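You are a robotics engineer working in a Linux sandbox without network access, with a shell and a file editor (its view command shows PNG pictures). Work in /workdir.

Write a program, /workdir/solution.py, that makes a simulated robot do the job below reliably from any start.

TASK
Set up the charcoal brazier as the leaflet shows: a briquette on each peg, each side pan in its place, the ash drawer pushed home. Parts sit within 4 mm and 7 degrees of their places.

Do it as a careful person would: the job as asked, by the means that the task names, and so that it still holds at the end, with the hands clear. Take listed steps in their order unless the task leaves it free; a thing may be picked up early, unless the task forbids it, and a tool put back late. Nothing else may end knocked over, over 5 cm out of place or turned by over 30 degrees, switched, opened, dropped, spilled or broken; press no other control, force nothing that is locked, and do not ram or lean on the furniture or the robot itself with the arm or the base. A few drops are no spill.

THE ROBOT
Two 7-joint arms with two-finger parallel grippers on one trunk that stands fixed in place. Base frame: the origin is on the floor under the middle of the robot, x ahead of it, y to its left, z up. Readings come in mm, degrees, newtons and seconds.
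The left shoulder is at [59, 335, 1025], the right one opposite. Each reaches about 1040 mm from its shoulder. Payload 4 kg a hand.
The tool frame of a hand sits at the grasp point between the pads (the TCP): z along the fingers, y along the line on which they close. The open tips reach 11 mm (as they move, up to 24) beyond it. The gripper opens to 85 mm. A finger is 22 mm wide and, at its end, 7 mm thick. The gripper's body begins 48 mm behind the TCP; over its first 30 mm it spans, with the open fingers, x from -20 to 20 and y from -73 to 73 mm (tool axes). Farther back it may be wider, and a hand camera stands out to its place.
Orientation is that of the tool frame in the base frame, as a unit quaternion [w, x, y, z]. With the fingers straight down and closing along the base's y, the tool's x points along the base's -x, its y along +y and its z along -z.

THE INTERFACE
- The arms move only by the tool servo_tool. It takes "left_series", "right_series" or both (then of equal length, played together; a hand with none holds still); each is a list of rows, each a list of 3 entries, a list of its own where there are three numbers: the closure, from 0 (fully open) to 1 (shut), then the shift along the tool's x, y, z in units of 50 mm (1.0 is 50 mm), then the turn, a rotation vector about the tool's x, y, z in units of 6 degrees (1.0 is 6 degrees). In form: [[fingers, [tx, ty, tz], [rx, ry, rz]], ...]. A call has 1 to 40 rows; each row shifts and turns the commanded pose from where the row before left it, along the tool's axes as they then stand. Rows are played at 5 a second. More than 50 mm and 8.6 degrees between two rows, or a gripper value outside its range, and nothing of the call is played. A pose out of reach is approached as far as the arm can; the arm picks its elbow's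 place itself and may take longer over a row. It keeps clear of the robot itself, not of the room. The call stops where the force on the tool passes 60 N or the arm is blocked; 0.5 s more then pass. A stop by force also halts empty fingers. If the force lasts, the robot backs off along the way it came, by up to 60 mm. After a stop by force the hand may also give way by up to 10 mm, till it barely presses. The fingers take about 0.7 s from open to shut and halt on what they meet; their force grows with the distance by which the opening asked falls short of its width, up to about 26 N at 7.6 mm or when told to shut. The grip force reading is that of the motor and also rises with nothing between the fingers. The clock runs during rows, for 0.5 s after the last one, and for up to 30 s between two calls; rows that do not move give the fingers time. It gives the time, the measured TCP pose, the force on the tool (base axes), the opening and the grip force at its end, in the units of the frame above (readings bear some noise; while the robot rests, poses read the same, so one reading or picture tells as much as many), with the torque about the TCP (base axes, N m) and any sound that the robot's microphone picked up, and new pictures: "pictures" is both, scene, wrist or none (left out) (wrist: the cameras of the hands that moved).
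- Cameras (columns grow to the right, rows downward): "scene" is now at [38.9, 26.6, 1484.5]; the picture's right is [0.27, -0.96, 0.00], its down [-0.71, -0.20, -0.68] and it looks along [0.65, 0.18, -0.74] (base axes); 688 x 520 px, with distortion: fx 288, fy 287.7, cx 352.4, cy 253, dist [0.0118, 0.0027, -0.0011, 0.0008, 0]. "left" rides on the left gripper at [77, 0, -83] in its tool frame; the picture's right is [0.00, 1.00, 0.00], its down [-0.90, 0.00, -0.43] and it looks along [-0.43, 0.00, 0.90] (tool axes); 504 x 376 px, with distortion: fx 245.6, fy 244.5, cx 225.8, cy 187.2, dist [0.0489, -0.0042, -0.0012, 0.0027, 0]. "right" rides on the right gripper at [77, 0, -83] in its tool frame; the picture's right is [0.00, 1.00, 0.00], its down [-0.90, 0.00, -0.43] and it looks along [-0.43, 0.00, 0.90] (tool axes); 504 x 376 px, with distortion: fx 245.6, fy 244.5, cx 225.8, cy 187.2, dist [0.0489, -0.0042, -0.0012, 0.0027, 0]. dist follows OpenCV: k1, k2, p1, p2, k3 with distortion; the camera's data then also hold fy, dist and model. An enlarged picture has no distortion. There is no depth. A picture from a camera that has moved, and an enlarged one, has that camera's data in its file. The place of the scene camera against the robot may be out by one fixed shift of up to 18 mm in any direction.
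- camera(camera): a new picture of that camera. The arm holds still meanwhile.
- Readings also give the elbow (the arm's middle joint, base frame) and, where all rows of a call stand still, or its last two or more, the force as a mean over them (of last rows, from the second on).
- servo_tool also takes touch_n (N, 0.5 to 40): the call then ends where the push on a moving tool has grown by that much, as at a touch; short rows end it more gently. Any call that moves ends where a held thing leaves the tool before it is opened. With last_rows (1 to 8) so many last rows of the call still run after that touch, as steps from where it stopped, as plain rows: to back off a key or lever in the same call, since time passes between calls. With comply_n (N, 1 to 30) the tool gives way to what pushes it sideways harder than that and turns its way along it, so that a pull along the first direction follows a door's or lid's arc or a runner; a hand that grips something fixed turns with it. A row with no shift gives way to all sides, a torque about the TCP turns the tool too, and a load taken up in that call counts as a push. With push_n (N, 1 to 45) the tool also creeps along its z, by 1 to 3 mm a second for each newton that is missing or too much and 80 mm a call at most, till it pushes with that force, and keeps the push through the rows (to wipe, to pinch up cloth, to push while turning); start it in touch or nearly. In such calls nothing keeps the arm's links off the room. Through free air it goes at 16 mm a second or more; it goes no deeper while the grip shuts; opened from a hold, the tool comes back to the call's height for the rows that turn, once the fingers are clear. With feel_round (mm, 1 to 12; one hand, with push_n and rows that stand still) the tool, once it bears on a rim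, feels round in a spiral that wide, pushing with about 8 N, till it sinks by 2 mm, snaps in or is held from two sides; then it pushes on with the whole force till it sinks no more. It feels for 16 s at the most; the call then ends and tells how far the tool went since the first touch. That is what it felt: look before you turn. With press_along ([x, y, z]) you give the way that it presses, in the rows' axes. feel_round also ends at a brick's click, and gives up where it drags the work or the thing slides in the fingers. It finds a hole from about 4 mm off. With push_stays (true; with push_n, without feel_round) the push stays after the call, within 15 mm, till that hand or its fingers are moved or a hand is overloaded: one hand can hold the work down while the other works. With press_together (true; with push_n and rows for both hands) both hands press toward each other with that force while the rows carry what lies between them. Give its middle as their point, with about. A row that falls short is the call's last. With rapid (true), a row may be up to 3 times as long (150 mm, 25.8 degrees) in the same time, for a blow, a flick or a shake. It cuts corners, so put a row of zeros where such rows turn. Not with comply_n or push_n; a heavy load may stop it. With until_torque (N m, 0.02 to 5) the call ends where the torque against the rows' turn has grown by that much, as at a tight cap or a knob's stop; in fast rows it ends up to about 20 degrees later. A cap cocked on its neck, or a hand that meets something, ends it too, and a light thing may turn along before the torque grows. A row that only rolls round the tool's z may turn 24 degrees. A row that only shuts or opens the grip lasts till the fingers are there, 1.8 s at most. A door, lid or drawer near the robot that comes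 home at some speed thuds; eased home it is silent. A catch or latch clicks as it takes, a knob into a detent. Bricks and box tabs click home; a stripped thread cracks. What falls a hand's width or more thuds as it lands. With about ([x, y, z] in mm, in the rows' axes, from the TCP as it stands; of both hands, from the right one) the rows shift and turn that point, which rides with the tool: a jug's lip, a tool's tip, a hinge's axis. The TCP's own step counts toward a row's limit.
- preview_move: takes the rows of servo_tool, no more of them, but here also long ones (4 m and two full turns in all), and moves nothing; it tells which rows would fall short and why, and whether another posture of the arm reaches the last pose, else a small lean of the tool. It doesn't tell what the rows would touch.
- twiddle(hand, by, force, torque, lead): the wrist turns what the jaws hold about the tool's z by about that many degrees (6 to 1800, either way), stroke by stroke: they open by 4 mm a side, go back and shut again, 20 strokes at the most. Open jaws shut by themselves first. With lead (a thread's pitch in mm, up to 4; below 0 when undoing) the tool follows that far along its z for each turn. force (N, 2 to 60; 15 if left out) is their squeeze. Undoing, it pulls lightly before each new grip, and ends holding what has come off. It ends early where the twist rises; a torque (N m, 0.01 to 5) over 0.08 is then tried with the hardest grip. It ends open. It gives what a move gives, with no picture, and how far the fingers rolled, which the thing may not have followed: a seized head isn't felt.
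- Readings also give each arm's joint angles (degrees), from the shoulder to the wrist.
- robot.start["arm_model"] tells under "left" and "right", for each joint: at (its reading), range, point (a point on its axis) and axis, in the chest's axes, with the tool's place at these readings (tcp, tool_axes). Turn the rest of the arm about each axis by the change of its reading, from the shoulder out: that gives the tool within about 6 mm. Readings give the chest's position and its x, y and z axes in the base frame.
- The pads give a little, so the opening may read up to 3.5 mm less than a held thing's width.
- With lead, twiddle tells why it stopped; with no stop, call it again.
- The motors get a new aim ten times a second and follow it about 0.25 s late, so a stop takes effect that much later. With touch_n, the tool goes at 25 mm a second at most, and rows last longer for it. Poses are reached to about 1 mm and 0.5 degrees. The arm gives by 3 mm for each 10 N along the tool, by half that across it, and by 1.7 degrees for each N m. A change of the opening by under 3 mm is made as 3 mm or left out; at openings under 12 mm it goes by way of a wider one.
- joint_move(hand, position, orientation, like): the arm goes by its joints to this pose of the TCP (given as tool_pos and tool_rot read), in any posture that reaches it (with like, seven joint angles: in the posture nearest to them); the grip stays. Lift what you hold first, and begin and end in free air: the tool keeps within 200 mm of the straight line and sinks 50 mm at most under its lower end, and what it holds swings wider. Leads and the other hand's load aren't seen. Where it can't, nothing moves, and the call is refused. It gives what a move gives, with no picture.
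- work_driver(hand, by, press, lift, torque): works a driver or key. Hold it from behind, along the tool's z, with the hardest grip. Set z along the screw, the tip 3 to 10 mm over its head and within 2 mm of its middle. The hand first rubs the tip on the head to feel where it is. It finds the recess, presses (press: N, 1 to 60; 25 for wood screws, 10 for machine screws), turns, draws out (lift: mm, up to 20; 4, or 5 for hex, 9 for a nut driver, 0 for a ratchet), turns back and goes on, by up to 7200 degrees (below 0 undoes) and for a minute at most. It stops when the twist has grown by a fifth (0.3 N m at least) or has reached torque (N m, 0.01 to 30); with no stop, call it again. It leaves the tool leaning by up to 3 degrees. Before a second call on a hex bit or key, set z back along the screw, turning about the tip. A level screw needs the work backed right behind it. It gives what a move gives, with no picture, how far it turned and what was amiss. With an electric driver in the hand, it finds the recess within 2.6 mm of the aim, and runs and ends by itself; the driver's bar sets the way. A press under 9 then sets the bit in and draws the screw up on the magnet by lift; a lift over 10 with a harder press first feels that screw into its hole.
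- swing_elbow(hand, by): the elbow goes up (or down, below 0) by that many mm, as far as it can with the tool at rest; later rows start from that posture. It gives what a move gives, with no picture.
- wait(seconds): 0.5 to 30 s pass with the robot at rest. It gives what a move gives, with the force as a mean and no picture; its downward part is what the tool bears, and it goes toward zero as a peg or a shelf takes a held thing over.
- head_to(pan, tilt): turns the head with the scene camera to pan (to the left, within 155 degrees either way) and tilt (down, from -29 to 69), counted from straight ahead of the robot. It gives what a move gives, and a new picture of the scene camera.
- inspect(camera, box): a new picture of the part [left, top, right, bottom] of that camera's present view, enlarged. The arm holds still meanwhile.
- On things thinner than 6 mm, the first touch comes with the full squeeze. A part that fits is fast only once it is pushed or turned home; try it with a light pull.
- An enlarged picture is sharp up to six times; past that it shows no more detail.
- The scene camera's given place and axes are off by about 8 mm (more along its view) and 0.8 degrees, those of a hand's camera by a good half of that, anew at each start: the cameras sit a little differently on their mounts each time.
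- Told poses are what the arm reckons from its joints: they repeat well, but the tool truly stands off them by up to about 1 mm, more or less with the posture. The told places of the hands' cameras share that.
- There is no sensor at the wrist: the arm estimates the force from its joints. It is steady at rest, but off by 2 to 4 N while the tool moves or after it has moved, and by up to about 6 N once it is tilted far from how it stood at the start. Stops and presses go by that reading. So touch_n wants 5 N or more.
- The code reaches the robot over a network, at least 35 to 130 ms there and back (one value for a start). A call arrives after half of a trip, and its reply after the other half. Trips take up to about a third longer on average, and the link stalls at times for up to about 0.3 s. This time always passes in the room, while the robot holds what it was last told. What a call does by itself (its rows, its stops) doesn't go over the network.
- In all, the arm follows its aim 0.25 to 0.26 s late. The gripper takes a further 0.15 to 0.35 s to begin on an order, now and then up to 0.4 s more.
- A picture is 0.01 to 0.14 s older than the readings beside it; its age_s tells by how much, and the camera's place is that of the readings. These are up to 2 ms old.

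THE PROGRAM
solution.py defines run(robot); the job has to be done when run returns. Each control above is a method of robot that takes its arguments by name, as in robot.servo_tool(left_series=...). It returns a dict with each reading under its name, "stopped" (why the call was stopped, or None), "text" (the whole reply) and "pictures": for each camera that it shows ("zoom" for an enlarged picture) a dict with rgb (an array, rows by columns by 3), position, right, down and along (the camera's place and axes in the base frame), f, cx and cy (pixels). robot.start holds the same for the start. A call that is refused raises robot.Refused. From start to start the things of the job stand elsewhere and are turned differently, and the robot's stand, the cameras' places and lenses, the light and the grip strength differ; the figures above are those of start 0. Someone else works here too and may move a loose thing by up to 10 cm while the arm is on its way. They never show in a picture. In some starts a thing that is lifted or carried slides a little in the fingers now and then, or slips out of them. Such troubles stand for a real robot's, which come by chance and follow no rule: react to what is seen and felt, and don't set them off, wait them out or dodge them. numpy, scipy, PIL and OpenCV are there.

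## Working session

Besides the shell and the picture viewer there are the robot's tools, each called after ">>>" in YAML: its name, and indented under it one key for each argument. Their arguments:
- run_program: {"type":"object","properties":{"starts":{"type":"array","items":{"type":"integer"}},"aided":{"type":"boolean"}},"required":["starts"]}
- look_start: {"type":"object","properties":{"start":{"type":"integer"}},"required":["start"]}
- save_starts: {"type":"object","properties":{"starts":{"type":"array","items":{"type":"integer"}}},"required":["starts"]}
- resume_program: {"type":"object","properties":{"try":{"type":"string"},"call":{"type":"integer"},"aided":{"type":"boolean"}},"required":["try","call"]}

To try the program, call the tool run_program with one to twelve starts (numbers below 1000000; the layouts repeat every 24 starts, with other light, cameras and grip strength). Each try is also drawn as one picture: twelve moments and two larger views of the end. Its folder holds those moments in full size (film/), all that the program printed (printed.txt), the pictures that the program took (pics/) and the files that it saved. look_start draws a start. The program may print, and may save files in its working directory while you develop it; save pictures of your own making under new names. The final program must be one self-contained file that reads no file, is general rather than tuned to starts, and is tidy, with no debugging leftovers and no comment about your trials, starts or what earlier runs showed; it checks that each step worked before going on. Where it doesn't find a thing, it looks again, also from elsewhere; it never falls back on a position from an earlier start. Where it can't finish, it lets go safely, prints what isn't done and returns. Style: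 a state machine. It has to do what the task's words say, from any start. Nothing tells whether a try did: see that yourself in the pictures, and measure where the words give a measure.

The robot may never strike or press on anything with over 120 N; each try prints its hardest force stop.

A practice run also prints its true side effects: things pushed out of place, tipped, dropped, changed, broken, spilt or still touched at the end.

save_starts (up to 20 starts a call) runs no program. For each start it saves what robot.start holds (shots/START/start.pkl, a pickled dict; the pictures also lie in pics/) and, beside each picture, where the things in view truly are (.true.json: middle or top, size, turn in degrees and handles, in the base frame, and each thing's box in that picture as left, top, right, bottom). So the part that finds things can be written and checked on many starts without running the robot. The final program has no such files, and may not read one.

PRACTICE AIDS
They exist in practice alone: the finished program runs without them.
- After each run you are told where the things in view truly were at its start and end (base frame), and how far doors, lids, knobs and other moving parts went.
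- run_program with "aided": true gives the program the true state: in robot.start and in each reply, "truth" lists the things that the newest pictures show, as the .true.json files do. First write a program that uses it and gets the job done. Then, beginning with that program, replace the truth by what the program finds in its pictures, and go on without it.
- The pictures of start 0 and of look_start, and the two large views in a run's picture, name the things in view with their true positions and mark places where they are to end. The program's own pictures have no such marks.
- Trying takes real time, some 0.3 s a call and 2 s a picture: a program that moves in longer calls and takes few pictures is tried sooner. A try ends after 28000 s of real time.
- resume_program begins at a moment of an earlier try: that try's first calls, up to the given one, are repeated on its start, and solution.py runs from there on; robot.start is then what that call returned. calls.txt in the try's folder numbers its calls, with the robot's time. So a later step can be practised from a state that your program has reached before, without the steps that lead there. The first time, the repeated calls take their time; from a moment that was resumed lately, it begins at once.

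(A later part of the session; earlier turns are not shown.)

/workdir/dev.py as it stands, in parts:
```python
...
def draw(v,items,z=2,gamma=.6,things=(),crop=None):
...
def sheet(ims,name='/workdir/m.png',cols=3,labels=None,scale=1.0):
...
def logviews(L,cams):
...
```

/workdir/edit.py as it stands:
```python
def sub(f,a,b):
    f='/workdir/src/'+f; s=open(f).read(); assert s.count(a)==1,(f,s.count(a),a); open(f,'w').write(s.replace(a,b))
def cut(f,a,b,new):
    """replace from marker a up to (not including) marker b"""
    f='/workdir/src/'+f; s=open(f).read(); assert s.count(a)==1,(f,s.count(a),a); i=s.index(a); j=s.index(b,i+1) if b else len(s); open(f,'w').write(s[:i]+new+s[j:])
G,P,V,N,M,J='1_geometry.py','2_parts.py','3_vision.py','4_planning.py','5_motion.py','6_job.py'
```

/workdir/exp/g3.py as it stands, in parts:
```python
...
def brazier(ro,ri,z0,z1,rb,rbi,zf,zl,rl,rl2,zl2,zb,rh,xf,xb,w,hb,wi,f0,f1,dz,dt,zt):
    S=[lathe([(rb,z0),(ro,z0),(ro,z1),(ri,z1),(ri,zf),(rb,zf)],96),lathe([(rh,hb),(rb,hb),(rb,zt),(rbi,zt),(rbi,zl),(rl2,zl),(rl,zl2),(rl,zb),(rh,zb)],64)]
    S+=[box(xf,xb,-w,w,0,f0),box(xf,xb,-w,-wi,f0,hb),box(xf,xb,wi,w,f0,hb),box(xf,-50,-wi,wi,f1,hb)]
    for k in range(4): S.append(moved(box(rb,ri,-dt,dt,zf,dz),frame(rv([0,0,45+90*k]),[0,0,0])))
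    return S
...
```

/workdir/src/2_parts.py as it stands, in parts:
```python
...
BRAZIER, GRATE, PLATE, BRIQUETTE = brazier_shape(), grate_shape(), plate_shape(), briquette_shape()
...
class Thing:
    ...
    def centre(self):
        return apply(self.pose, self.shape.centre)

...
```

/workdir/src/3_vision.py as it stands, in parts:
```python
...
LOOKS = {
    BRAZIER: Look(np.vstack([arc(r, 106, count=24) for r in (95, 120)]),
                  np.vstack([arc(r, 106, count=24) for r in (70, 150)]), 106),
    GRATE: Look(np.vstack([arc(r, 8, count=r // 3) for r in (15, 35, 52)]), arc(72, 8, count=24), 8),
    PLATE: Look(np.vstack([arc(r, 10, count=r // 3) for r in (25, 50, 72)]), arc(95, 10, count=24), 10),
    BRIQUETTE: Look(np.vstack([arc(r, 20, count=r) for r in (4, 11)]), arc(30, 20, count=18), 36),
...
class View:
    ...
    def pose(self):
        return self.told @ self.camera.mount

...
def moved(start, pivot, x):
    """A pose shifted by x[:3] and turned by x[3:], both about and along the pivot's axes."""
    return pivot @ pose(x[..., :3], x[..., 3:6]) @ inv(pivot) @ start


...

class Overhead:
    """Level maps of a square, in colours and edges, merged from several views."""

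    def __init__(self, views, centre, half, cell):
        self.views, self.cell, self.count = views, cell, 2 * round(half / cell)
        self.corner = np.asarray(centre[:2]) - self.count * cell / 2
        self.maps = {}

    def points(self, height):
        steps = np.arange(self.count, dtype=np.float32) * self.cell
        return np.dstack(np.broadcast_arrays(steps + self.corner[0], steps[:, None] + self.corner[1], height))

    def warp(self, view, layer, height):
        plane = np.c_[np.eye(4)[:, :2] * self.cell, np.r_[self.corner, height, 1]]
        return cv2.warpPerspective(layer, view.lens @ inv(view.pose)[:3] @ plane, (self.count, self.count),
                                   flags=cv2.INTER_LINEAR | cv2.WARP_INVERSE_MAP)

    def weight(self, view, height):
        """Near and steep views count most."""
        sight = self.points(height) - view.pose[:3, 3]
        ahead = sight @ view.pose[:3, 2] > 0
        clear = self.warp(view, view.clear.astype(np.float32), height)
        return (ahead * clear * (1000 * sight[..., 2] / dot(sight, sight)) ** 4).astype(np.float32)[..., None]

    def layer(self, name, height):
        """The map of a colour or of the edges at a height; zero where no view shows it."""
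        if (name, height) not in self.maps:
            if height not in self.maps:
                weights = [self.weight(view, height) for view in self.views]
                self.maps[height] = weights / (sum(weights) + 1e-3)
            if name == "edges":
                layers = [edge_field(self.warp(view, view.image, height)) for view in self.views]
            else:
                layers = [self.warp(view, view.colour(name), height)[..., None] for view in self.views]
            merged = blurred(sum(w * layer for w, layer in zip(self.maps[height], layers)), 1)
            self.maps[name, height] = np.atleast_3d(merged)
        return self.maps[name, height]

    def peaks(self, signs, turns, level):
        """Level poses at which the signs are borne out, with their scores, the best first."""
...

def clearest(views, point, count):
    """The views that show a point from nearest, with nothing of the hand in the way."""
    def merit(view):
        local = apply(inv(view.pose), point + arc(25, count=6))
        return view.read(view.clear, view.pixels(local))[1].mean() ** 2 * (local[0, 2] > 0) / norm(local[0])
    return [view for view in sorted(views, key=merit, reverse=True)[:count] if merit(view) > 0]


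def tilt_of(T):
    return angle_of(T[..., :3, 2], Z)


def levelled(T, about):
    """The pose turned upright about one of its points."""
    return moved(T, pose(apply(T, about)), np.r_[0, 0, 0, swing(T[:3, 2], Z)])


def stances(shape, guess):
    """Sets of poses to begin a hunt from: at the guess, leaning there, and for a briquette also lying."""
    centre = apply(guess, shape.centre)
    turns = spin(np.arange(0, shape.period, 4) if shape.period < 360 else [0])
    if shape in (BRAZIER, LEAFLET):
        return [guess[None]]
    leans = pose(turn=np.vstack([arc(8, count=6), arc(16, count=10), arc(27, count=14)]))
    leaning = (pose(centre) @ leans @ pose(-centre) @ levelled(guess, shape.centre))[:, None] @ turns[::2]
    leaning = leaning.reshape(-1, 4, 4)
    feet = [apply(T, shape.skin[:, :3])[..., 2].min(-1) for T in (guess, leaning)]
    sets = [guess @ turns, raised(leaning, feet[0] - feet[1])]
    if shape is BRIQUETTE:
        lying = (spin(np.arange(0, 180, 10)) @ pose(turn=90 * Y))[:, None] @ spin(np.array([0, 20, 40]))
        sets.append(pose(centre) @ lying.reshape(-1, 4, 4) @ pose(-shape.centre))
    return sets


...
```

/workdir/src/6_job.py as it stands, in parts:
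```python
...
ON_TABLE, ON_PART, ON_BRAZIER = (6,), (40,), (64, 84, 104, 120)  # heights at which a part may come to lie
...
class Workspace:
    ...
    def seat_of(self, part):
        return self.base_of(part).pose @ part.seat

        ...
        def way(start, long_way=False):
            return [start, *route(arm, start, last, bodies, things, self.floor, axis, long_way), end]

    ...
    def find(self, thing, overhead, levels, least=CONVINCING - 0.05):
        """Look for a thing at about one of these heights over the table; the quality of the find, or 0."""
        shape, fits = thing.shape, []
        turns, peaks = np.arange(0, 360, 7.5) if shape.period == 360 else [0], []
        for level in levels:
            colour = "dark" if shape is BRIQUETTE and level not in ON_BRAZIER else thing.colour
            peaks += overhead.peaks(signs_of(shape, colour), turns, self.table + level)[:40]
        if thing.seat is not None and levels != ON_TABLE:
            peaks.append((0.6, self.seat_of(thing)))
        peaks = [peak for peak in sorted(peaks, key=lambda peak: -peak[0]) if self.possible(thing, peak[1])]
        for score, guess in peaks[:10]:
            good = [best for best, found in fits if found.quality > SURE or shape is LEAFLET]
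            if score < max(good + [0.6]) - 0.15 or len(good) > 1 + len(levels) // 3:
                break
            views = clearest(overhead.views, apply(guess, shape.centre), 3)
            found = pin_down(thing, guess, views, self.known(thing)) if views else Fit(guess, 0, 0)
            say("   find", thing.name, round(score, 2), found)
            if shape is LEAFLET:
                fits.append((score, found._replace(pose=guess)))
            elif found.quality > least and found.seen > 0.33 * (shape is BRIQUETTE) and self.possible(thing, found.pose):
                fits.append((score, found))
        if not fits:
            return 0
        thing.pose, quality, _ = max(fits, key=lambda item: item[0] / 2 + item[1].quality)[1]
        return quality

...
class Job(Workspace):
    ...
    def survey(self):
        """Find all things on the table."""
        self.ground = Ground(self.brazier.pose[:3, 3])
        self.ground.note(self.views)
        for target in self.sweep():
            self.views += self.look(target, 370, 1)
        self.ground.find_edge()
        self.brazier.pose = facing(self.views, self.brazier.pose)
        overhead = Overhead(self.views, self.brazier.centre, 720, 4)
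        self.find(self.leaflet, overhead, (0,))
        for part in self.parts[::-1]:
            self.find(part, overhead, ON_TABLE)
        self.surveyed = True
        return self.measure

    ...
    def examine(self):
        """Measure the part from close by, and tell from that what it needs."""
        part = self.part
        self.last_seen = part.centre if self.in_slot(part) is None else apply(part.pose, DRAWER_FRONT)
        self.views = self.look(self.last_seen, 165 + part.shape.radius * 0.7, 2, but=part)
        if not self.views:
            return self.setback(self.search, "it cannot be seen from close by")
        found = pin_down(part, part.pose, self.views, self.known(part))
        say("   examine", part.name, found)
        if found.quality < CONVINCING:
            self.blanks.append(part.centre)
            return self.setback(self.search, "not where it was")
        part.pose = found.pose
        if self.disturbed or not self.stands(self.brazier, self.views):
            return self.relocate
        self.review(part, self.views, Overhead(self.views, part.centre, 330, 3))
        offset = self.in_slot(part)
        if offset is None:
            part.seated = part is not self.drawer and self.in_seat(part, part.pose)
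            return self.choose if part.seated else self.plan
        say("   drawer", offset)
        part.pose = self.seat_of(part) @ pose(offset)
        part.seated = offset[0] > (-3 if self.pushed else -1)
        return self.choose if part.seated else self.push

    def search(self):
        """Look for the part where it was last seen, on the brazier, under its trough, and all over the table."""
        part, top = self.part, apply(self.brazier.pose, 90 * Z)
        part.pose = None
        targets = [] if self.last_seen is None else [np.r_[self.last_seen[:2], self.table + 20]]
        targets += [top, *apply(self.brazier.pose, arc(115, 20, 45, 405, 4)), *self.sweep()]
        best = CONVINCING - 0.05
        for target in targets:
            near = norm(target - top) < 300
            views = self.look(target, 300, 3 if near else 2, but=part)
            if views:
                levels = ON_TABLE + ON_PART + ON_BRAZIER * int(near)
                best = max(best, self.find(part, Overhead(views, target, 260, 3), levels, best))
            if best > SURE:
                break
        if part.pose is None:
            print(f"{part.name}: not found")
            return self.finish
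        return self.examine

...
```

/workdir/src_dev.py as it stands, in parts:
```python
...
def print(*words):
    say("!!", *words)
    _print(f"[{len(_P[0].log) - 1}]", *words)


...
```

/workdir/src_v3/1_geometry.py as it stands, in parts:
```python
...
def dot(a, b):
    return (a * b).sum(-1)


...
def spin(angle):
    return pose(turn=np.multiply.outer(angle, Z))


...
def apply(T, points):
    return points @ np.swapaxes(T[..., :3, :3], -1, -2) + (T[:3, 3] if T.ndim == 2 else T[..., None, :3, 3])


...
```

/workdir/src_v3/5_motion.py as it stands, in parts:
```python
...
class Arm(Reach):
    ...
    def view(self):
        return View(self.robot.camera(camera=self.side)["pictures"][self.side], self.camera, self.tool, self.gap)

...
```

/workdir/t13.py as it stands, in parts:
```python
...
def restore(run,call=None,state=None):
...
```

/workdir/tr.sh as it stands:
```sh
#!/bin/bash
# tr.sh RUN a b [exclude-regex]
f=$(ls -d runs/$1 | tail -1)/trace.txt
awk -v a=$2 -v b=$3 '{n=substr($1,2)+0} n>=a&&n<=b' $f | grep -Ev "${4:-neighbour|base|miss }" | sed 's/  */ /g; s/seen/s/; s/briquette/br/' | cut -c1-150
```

>>> run_program:
  starts: [100,104,111,114]
  aided: true

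```text
start 100: the program ran to its end; ended at 2788 s after 1174 calls; force stops 0; side effects: none; picture: runs/015_start100/film.png
truly, at the start (base frame, mm): charcoal brazier middle [691.0, 157.0, 794.0], turned -93.0 degrees; ash drawer middle [560.0, 586.0, 765.0], turned 89.0 degrees; fire grate middle [719.0, 408.0, 770.0], turned -86.0 degrees; charcoal briquette middle [570.0, -220.0, 766.0], turned -90.0 degrees; charcoal briquette middle [588.0, -280.0, 766.0], turned -27.0 degrees; charcoal briquette middle [680.0, -220.0, 766.0], turned -68.0 degrees; charcoal briquette middle [711.0, -302.0, 763.0], turned -75.0 degrees; charcoal briquette middle [924.0, -43.0, 758.0], turned -73.0 degrees; charcoal briquette middle [890.0, -299.0, 758.0], turned -127.0 degrees; corn side pan middle [740.0, -90.0, 766.0], turned -90.0 degrees; kimchi side pan middle [584.0, -90.0, 766.0], turned -90.0 degrees; garlic side pan middle [923.0, -143.0, 763.0], turned 177.0 degrees; chilli side pan middle [662.0, -90.0, 766.0], turned -90.0 degrees; domed grill plate middle [866.0, 612.0, 772.0], turned -105.0 degrees
truly, at the end (base frame, mm): 
[88] fire grate: not where it was
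[114] DROP grate 7 from [664. 363. 862.] -> [([665.0, 367.0, 770.0], 0)]
[115] fire grate: it slipped out of the fingers
[196] servo_tool stopped in row 6 (left hand): the held thing left the tool; the commanded pose is now the measured one
[197] DROP b0 10 from [559. 267. 861.] -> [([570.0, 300.0, 756.0], 90)]
[198] briquette 4: it slipped out of the fingers
[227] joint_move None
[285] DROP b1 4 from [554.  90. 869.] -> []
[286] briquette 6: it slipped out of the fingers
[330] briquette 6: not where it was
[369] briquette 6: not where it was
[445] joint_move None
[479] briquette 6: not where it was
[595] briquette 6: not where it was
[625] briquette 6: not where it was
[664] briquette 6: not where it was
[780] briquette 6: not where it was
[803] joint_move None
[853] briquette 6: not where it was
[971] briquette 6: not where it was
[1049] briquette 6: not where it was
[1087] joint_move None
[1172] briquette 6: not where it was
[1174] Not done: briquette 1, briquette 2, briquette 3, briquette 5, briquette 6, kimchi pan, corn pan, chilli pan, garlic pan, grill plate, ash drawer
calls 1175 cpu 775

start 104: the program ran to its end; ended at 993 s after 460 calls; force stops 0; side effects: none; picture: runs/015_start104/film.png
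truly, at the start (base frame, mm): charcoal brazier middle [677.0, 164.0, 794.0], turned -86.0 degrees; ash drawer middle [593.0, 500.0, 765.0], turned -90.0 degrees; fire grate middle [720.0, 382.0, 770.0], turned -90.0 degrees; charcoal briquette middle [570.0, -220.0, 766.0], turned -90.0 degrees; charcoal briquette middle [542.0, -303.0, 763.0], turned 158.0 degrees; charcoal briquette middle [617.0, -267.0, 766.0], turned 0.0 degrees; charcoal briquette middle [738.0, -250.0, 766.0], turned -154.0 degrees; charcoal briquette middle [915.0, -15.0, 758.0], turned -134.0 degrees; charcoal briquette middle [935.0, -313.0, 758.0], turned -152.0 degrees; corn side pan middle [740.0, -90.0, 766.0], turned -90.0 degrees; kimchi side pan middle [584.0, -90.0, 766.0], turned -90.0 degrees; garlic side pan middle [929.0, -200.0, 763.0], turned -17.0 degrees; chilli side pan middle [662.0, -90.0, 766.0], turned -90.0 degrees; domed grill plate middle [810.0, 627.0, 771.0], turned 123.0 degrees; pan board middle [708.0, -145.0, 744.0], turned -90.0 degrees
truly, at the end (base frame, mm): charcoal brazier middle [677.0, 164.0, 794.0], turned -86.0 degrees; ash drawer middle [593.0, 500.0, 765.0], turned -90.0 degrees; fire grate middle [710.0, 346.0, 807.0], turned -126.0 degrees; charcoal briquette middle [570.0, -220.0, 766.0], turned -90.0 degrees; charcoal briquette middle [542.0, -303.0, 763.0], turned 158.0 degrees; charcoal briquette middle [617.0, -267.0, 766.0], turned 0.0 degrees; charcoal briquette middle [738.0, -250.0, 766.0], turned -154.0 degrees; charcoal briquette middle [915.0, -15.0, 758.0], turned -134.0 degrees; charcoal briquette middle [935.0, -313.0, 758.0], turned -152.0 degrees; corn side pan middle [740.0, -90.0, 766.0], turned -90.0 degrees; kimchi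 side pan middle [584.0, -90.0, 766.0], turned -90.0 degrees; garlic side pan middle [929.0, -200.0, 763.0], turned -17.0 degrees; chilli side pan middle [662.0, -90.0, 766.0], turned -90.0 degrees; domed grill plate middle [810.0, 627.0, 771.0], turned 123.0 degrees
[98] DROP grate 9 from [694. 255. 874.] -> []
[99] fire grate: it slipped out of the fingers
[219] fire grate: not where it was
[339] joint_move None
[341] fire grate: not where it was
[456] fire grate: not found
[460] Not done: fire grate, briquette 1, briquette 2, briquette 3, briquette 4, briquette 5, briquette 6, kimchi pan, corn pan, chilli pan, garlic pan, grill plate, ash drawer
calls 461 cpu 157

start 111: the program ran to its end; ended at 946 s after 461 calls; force stops 0; side effects: none; picture: runs/015_start111/film.png
truly, at the start (base frame, mm): charcoal brazier middle [704.0, 167.0, 794.0], turned -92.0 degrees; ash drawer middle [617.0, 550.0, 765.0], turned -99.0 degrees; fire grate middle [724.0, 413.0, 770.0], turned -99.0 degrees; charcoal briquette middle [574.0, -247.0, 766.0], turned -86.0 degrees; charcoal briquette middle [659.0, -256.0, 766.0], turned -165.0 degrees; charcoal briquette middle [538.0, -306.0, 764.0], turned 136.0 degrees; charcoal briquette middle [737.0, -297.0, 766.0], turned -153.0 degrees; charcoal briquette middle [751.0, -222.0, 766.0], turned -74.0 degrees; charcoal briquette middle [824.0, -251.0, 766.0], turned -86.0 degrees; corn side pan middle [734.0, -105.0, 766.0], turned -86.0 degrees; kimchi side pan middle [579.0, -116.0, 766.0], turned -86.0 degrees; garlic side pan middle [877.0, -90.0, 764.0], turned 82.0 degrees; chilli side pan middle [657.0, -111.0, 766.0], turned -86.0 degrees; domed grill plate middle [817.0, 546.0, 772.0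], turned -99.0 degrees
truly, at the end (base frame, mm): charcoal brazier middle [704.0, 167.0, 794.0], turned -92.0 degrees; ash drawer middle [617.0, 550.0, 765.0], turned -99.0 degrees; fire grate middle [715.0, 343.0, 810.0], turned -114.0 degrees; charcoal briquette middle [574.0, -247.0, 766.0], turned -86.0 degrees; charcoal briquette middle [659.0, -256.0, 766.0], turned -165.0 degrees; charcoal briquette middle [538.0, -306.0, 764.0], turned 136.0 degrees; charcoal briquette middle [737.0, -297.0, 766.0], turned -153.0 degrees; charcoal briquette middle [751.0, -222.0, 766.0], turned -74.0 degrees; charcoal briquette middle [824.0, -251.0, 766.0], turned -86.0 degrees; corn side pan middle [734.0, -105.0, 766.0], turned -86.0 degrees; kimchi side pan middle [579.0, -116.0, 766.0], turned -86.0 degrees; garlic side pan middle [877.0, -90.0, 764.0], turned 82.0 degrees; chilli side pan middle [657.0, -111.0, 766.0], turned -86.0 degrees; domed grill plate middle [817.0, 546.0, 772.0], turned -99.0 degrees
[100] DROP grate 7 from [717. 318. 868.] -> [([715.0, 343.0, 810.0], 62)]
[101] fire grate: it slipped out of the fingers
[222] joint_move None
[224] fire grate: not where it was
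[343] fire grate: not where it was
[350] joint_move None
[459] fire grate: not found
[461] Not done: fire grate, briquette 1, briquette 2, briquette 3, briquette 4, briquette 5, briquette 6, kimchi pan, corn pan, chilli pan, garlic pan, grill plate, ash drawer
calls 462 cpu 143

start 114: the program ran to its end; ended at 1633 s after 825 calls; force stops 0; side effects: none; picture: runs/015_start114/film.png
truly, at the start (base frame, mm): charcoal brazier middle [405.0, 618.0, 794.0], turned -46.0 degrees; ash drawer middle [-9.0, 829.0, 765.0], turned 138.0 degrees; fire grate middle [231.0, 774.0, 770.0], turned -49.0 degrees; charcoal briquette middle [629.0, 250.0, 766.0], turned -41.0 degrees; charcoal briquette middle [676.0, 280.0, 766.0], turned 47.0 degrees; charcoal briquette middle [636.0, 325.0, 766.0], turned -23.0 degrees; charcoal briquette middle [707.0, 332.0, 766.0], turned -12.0 degrees; charcoal briquette middle [853.0, 402.0, 758.0], turned 127.0 degrees; charcoal briquette middle [818.0, 558.0, 758.0], turned -120.0 degrees; corn side pan middle [587.0, 460.0, 766.0], turned -45.0 degrees; kimchi side pan middle [364.0, 384.0, 763.0], turned 132.0 degrees; garlic side pan middle [642.0, 515.0, 766.0], turned -45.0 degrees; chilli side pan middle [532.0, 405.0, 766.0], turned -45.0 degrees; domed grill plate middle [119.0, 977.0, 772.0], turned 123.0 degrees; pan board middle [603.0, 398.0, 744.0], turned -45.0 degrees; charcoal brazier leaflet middle [598.0, 890.0, 873.0], turned -50.0 degrees
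truly, at the end (base frame, mm): charcoal brazier middle [418.0, 605.0, 794.0], turned -47.0 degrees; ash drawer middle [380.0, 644.0, 770.0], turned -47.0 degrees; corn side pan middle [350.0, 541.0, 843.0], turned -46.0 degrees; kimchi side pan middle [481.0, 538.0, 843.0], turned 43.0 degrees; garlic side pan middle [485.0, 671.0, 843.0], turned 133.0 degrees; chilli side pan middle [354.0, 675.0, 843.0], turned -137.0 degrees; domed grill plate middle [417.0, 606.0, 866.0], turned 43.0 degrees; grate board middle [168.0, 828.0, 744.0], turned -49.0 degrees
[97] DROP grate 5 from [274. 733. 872.] -> [([271.0, 740.0, 770.0], 0)]
[98] fire grate: it slipped out of the fingers
[152] DROP b0 6 from [575. 420. 811.] -> [([586.0, 402.0, 793.0], 46)]
[153] briquette 5: it slipped out of the fingers
[209] DROP b1 9 from [622. 430. 810.] -> [([631.0, 430.0, 802.0], 0)]
[210] briquette 6: it slipped out of the fingers
[266] DROP b2 4 from [739. 567. 787.] -> [([751.0, 526.0, 756.0], 90)]
[267] briquette 1: it slipped out of the fingers
[358] joint_move None
[367] DROP b3 4 from [587. 314. 810.] -> [([598.0, 301.0, 766.0], 0)]
[368] briquette 3: it slipped out of the fingers
[420] DROP b4 5 from [609. 350. 807.] -> [([613.0, 347.0, 766.0], 0)]
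[421] briquette 2: it slipped out of the fingers
[557] DROP corn 10 from [472. 502. 885.] -> []
[558] corn pan: it slipped out of the fingers
[641] servo_tool stopped in row 4 (left hand): the held thing left the tool; the commanded pose is now the measured one
[642] garlic pan: it slipped out of the fingers
[649] DROP garl 8 from [581. 570. 903.] -> []
[702] DROP plate 12 from [258. 803. 847.] -> [([257.0, 801.0, 772.0], 0)]
[703] grill plate: it slipped out of the fingers
[757] DROP drawer 8 from [ 89. 885. 773.] -> [([77.0, 879.0, 766.0], 0)]
[758] ash drawer: it slipped out of the fingers
shove 0 [-1.  -1.  -0.3] [-3.6, -2.3, 1.7] [[405.0, 618.0], [368.0, 656.0]]
shove 4 [-0.8 -0.7 -0.2] [-7.4, 1.4, 1.3] [[405.0, 618.0], [368.0, 656.0]]
shove 8 [-0.6 -0.8 -0. ] [-15.2, 7.2, 1.6] [[405.0, 618.0], [368.0, 656.0]]
shove 12 [1.6 0.7 0.5] [-23.3, 16.3, 1.3] [[407.0, 617.0], [370.0, 655.0]]
shove 16 [17.   1.5  1.4] [-20.5, 20.3, 2.8] [[418.0, 605.0], [381.0, 644.0]]
[825] The brazier is set up.
calls 826 cpu 213
```

```bash
cd /workdir && ./tr.sh 015_start100 135 292 'neighbour|base|miss |find|near|gap|lowered|in hand'; cat > t28.py <<'E'
from t13 import *
ims=[];lab=[]
for run,a,b in (('015_start104',99,112),('015_start111',101,114),('015_start100',286,299)):
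    job,L,S,cams=restore(run,a,'search')
    V=logviews([L[0]]+L[a:b],cams)[:3]
    for v in V: ims.append(draw(v,[],z=1)); lab.append(run[4:])
    if run=='015_start100':
        for i in range(283,len(L),1):
            if isinstance(L[i][2],dict):
                for t in L[i][2].get('truth') or []:
                    if 'briq' in t['name'] and t['centre'][1]>-30 and t['centre'][2]!=822 and i<330: print(i,t['centre'],t['tilt'],end='; ')
    del L
sheet(ims,cols=3,labels=lab)
E
python3 t28.py | cut -c1-600
```

```text
[152] examine fire grate q0.75 s0.98 at[689.3 158. 795.7] yaw-32.6 tilt0.0
[161] examine br 4 q0.84 s1.00 at[923.8 -43.3 739.1] yaw46.5 tilt0.0
[161] move right tilt40 w32 at[ 5. -3. 16.] c6.4 via[540. 282. 740.] 1
[183] examine br 4 q0.83 s1.00 at[539.4 282.6 739.6] yaw44.5 tilt0.0
[183] move left tilt12 w32 at[-2. -1. 16.] c0.1 off0 1
[196] !! servo_tool stopped in row 6 (left hand): the held thing left the tool; the commanded pose is now the measured one
[198] !! br 4: it slipped out of the fingers
[214] examine br 4 q0.78 s1.00 at[561.9 283.6 755.5] yaw-65.8 tilt90.4
[214] move left tilt60 w37 at[ 2. 0. 16.] c5.2 off0 1
[227] !! joint_move None
[240] examine br 4 q0.81 s1.03 at[723.9 135.8 803.2] yaw-65.2 tilt2.0
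[249] examine br 6 q0.82 s1.00 at[ 680.1 -220.4 749.5] yaw51.8 tilt0.0
[249] move right tilt0 w32 at[ 0. -0. 16.] c5.8 via[540. 82. 740.] 1
[270] examine br 6 q0.82 s1.00 at[541.2 82.3 740.9] yaw-0.5 tilt0.0
[270] move left tilt0 w32 at[ 0. -0. 16.] c0.8 off0 1
[286] !! br 6: it slipped out of the fingers
283 [541.0, 82.0, 783.0] 0; 
```

View /workdir/m.png

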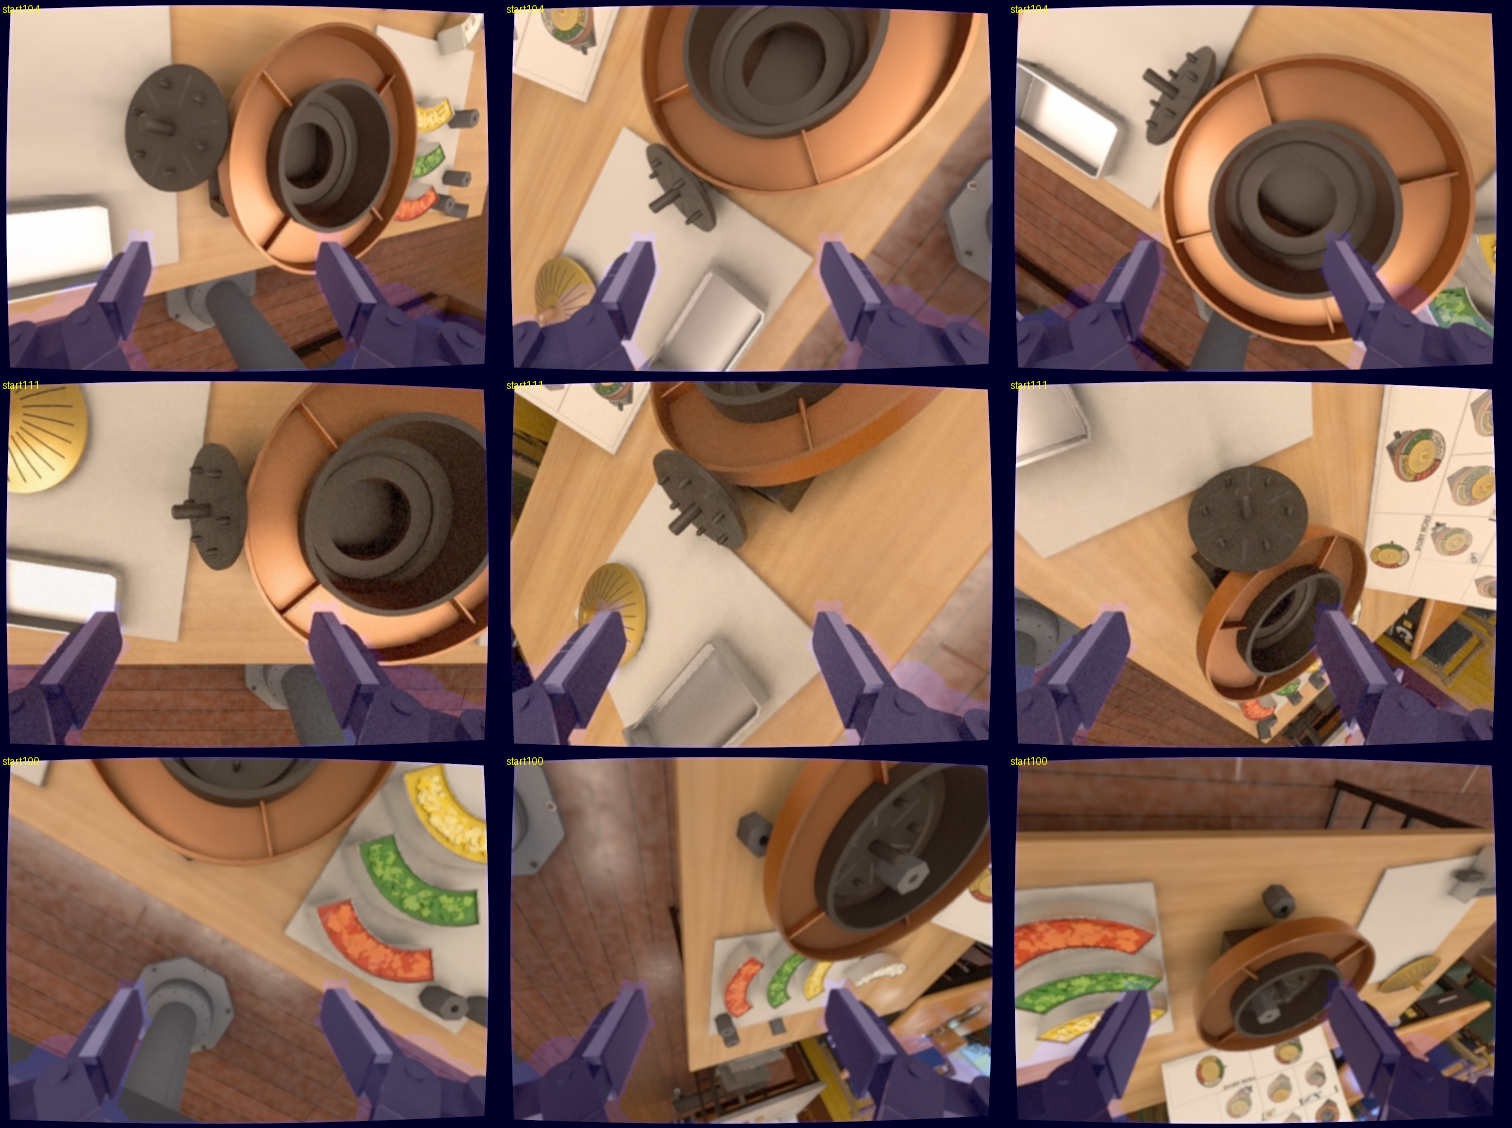

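```bash
cd /workdir && cat > e.py <<'E'
from edit import *
cut(V,'''class Overhead:''','''    def points(self, height):''','''class Overhead:
    """Level maps of a square, in colours and edges, merged from several views."""

    def __init__(self, views, centre, half, cell, brazier=None):
        self.views, self.cell, self.count = views, cell, 2 * round(half / cell)
        self.corner = np.asarray(centre[:2]) - self.count * cell / 2
        self.brazier, self.maps = brazier, {}

''')
cut(V,'''    def weight(self, view, height):''','''    def layer(self''','''    def weight(self, view, height):
        """Near and steep views count most, but not where the brazier's trough is in their way."""
        eye = view.pose[:3, 3]
        sight = self.points(height) - eye
        clear = self.warp(view, view.clear.astype(np.float32), height) * (sight @ view.pose[:3, 2] > 0)
        if self.brazier is not None and height < self.brazier[2, 3] + 60:
            for rim in apply(self.brazier, np.outer((78, 106), Z)):
                clear *= norm(eye + sight * (rim[2] - eye[2]) / sight[..., 2:] - rim, axis=-1) > 131
        return (clear * (1000 * sight[..., 2] / dot(sight, sight)) ** 4).astype(np.float32)[..., None]

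''')
sub(V,'''

def clearest(views, point, count):''','''
    def tumbled(self, shape, colour, table):
        """Poses, at any lean, in which a shape fills a patch of its colour, with their scores."""
        space = np.dstack([self.layer(colour, round(table + height)) for height in range(0, 200, 8)]).swapaxes(0, 1)
        origin, cells = np.r_[self.corner, table], np.array([self.cell, self.cell, 8])
        core, around, _ = LOOKS[shape]
        random, patch = np.random.default_rng(0), origin + np.argwhere(space > 0.6) * cells
        if not len(patch):
            return []

        def filled(poses, points):
            index = np.clip((apply(poses, points) - origin) / cells + 0.5, 0, np.subtract(space.shape, 1)).astype(int)
            return space[tuple(np.moveaxis(index, -1, 0))].mean(-1)

        def rate(poses):
            sunk = np.maximum(table - apply(poses, core)[..., 2].min(-1), 0) / 30
            return filled(poses, core) - 0.8 * filled(poses, around) - sunk - (tilt_of(poses) > 90)

        poses = pose(random.choice(patch, 12000), random.normal(size=(12000, 3)) * [35, 35, 0])
        poses = poses @ spin(random.uniform(0, 360, 12000)) @ pose(-random.choice(core, 12000))
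        poses = poses[np.argsort(-rate(poses))[:200]]
        for scale in np.geomspace(15, 2, 14):
            steps = random.normal(size=(12, len(poses), 6)) * scale * (np.arange(12) > 0)[:, None, None]
            tried = moved(poses, poses @ pose(core.mean(0)), steps)
            poses = tried[rate(tried).argmax(0), np.arange(len(poses))]
        found = []
        for score, at in sorted(zip(rate(poses), poses), key=lambda peak: -peak[0]):
            if all(norm(at[:3, 3] - other[:3, 3]) > 30 for _, other in found):
                found.append((score, at))
        return found[:4]


def clearest(views, point, count):''')
sub(V,'''    leaning = (pose(centre) @ leans @ pose(-centre) @ levelled(guess, shape.centre))[:, None] @ turns[::2]
    leaning = leaning.reshape(-1, 4, 4)
''','''    middle = guess if tilt_of(guess) > 30 and shape is not BRIQUETTE else levelled(guess, shape.centre)
    leaning = ((pose(centre) @ leans @ pose(-centre) @ middle)[:, None] @ turns[::2]).reshape(-1, 4, 4)
''')
sub(J,'''        if thing.seat is not None and levels != ON_TABLE:
            peaks.append((0.6, self.seat_of(thing)))
''','''        if levels != ON_TABLE:
            peaks += overhead.tumbled(shape, thing.colour, self.table) if shape is not BRIQUETTE else []
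            peaks += [(0.8, self.seat_of(thing))] if thing.seat is not None else []
''')
sub(J,"Overhead(views, target, 260, 3), levels","Overhead(views, target, 260, 3, self.brazier.pose), levels")
sub(J,"Overhead(self.views, part.centre, 330, 3)","Overhead(self.views, part.centre, 330, 3, self.brazier.pose)")
sub(J,"Overhead(self.views, self.brazier.centre, 720, 4)","Overhead(self.views, self.brazier.centre, 720, 4, self.brazier.pose)")
E
python3 e.py && cat > t29.py <<'E'
"""replay the first look of each search after a drop"""
from t13 import *
import dev
from multiprocessing import Pool
def one(arg):
    run,a=arg.split(':'); a=int(a); out=[arg]
    job,L,S,cams=restore(run,a,'search'); part=job.part; part.pose=None
    V=logviews([L[0]]+L[S['call']+1:S['call']+16],cams)[:3]
    key=part.name[:5] if part.shape is not PLATE else 'domed'
    TT=[t for n,kw,r in L[S['call']:S['call']+60] if isinstance(r,dict) for t in r.get('truth') or [] if key in t['name']]
    def say(*w):
        f=w[3]; c=apply(f.pose,part.shape.centre); t=min(TT,key=lambda t:norm(c-t['centre'])) if TT else None
        out.append(f'   {w[2]} q{f.quality:.2f} s{f.seen:.2f} {c.round()} tilt{tilt_of(f.pose):.0f}'+(f" | err {norm(c-t['centre']):.0f} tilt {t['tilt']}" if t else ''))
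    dev.say=say; t0=time.time(); target=np.r_[job.last_seen[:2],job.table+20]
    q=job.find(part,Overhead(V,target,260,3,job.brazier.pose),ON_TABLE+ON_PART+ON_BRAZIER*int(norm(target-apply(job.brazier.pose,90*Z))<300))
    return out+[f'  -> {part.name} {q:.2f} {time.time()-t0:.0f}s']
for o in Pool(2,maxtasksperchild=1).map(one,sys.argv[1:],1): print('\n'.join(o))
E
python3 t29.py 015_start104:99 015_start111:101 015_start100:286 015_start114:558 015_start114:153 015_start114:703 014_start76:167 014_start87:233
```

```text
015_start104:99
   0.89 q0.65 s0.90 [710. 346. 807.] tilt51 | err 0 tilt 51
   0.87 q0.21 s0.68 [698. 313. 789.] tilt21 | err 39 tilt 51
   0.8 q0.29 s0.87 [677. 165. 816.] tilt1 | err 184 tilt 51
   0.79 q0.17 s0.82 [694. 181. 844.] tilt27 | err 170 tilt 51
  -> fire grate 0.65 12s
015_start111:101
   0.89 q0.59 s0.94 [715. 343. 810.] tilt63 | err 0 tilt 62
   0.8 q0.27 s0.74 [717. 187. 841.] tilt13 | err 159 tilt 62
   0.8 q0.33 s0.62 [704. 170. 817.] tilt0 | err 174 tilt 62
   0.79 q0.31 s0.78 [707. 204. 854.] tilt38 | err 146 tilt 62
  -> fire grate 0.59 10s
015_start100:286
   0.89 q0.74 s0.70 [577. 155. 757.] tilt0
   0.81 q0.61 s0.90 [720. 137. 822.] tilt0
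   0.8 q0.29 s0.66 [709. 177. 813.] tilt90
   0.75 q0.32 s0.90 [663. 165. 877.] tilt25
  -> briquette 6 0.74 5s
015_start114:558
   0.89 q0.68 s0.94 [552. 448. 794.] tilt20 | err 2 tilt 19
   0.83 q0.62 s0.91 [554. 446. 792.] tilt21 | err 3 tilt 19
   0.81 q0.50 s0.93 [553. 452. 799.] tilt17 | err 8 tilt 19
   0.8 q0.52 s0.46 [343. 549. 836.] tilt12 | err 8 tilt 0
   0.8 q0.65 s0.94 [551. 447. 794.] tilt19 | err 2 tilt 19
  -> corn pan 0.68 8s
015_start114:153
   0.94 q0.48 s0.33 [809. 405. 812.] tilt21 | err 70 tilt 0
   0.88 q0.34 s0.65 [629. 248. 779.] tilt0 | err 13 tilt 0
   0.87 q0.36 s0.77 [337. 348. 770.] tilt27 | err 256 tilt 46
   0.84 q0.71 s1.00 [586. 401. 793.] tilt45 | err 1 tilt 46
   0.83 q0.71 s0.45 [408. 666. 799.] tilt96 | err 58 tilt 0
   0.82 q0.41 s1.00 [768. 550. 791.] tilt98 | err 61 tilt 0
   0.8 q0.61 s1.00 [804. 554. 766.] tilt0 | err 17 tilt 0
   0.8 q0.65 s0.43 [443. 625. 816.] tilt23 | err 8 tilt 0
   0.78 q0.38 s0.79 [697. 337. 783.] tilt0 | err 14 tilt 0
   0.78 q0.45 s0.50 [742. 551. 803.] tilt88 | err 88 tilt 0
  -> briquette 5 0.71 9s
015_start114:703
   1.05 q0.89 s0.69 [257. 801. 773.] tilt0 | err 1 tilt 0
   0.96 q0.89 s0.69 [257. 801. 773.] tilt0 | err 1 tilt 0
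  -> grill plate 0.89 4s
014_start76:167
   1.0 q0.48 s0.27 [953. 252. 765.] tilt25 | err 236 tilt 32
   1.0 q0.62 s0.31 [914. 219. 815.] tilt30 | err 232 tilt 32
   1.0 q0.70 s0.24 [935. 212. 772.] tilt29 | err 249 tilt 32
   1.0 q0.09 s0.46 [644. 523. 764.] tilt38 | err 140 tilt 33
  -> ash drawer 0.70 7s
014_start87:233
   1.0 q0.32 s0.36 [680. 607. 738.] tilt0 | err 170 tilt 23
   1.0 q0.12 s0.36 [629. 515. 767.] tilt41 | err 113 tilt 23
   0.95 q0.55 s0.37 [717. 449. 798.] tilt20 | err 4 tilt 23
   0.81 q0.51 s0.46 [714. 414. 808.] tilt20 | err 7 tilt 29
   0.74 q0.35 s0.32 [827. 438. 753.] tilt11 | err 118 tilt 23
   0.72 q0.32 s0.39 [803. 438. 792.] tilt5 | err 86 tilt 23
   0.65 q0.27 s0.30 [816. 357. 751.] tilt7 | err 135 tilt 29
   0.63 q0.23 s0.43 [637. 481. 808.] tilt18 | err 87 tilt 23
   0.6 q0.20 s0.36 [601. 476. 749.] tilt8 | err 128 tilt 23
   0.6 q0.20 s0.41 [639. 488. 814.] tilt12 | err 89 tilt 23
  -> ash drawer 0.55 16s
```

```bash
cd /workdir && ls && wc -l src/*.py
```

```text
build.py
check.py
dev.py
dump.py
e.py
edit.py
exp
hook_drop.py
m.png
m0.png
m1.png
m2.png
m3.png
o1.txt
o2.txt
pics
runs
shots
solution.py
src
src_dev.py
src_v1
src_v2
src_v3
start0
t1.py
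t10.py
t11.py
t12.py
t13.py
t14.py
t15.py
t16.py
t17.py
t18.py
t19.py
t2.py
t20.py
t21.py
t22.py
t23.py
t24.py
t25.py
t26.py
t27.py
t28.py
t29.py
t3.py
t4.py
t5.py
t6.py
t7.py
t8.py
t9.py
t_draw.py
t_loc.py
t_plan.py
tr.sh
  246 src/1_geometry.py
  156 src/2_parts.py
  488 src/3_vision.py
  223 src/4_planning.py
  132 src/5_motion.py
  541 src/6_job.py
 1786 total
```

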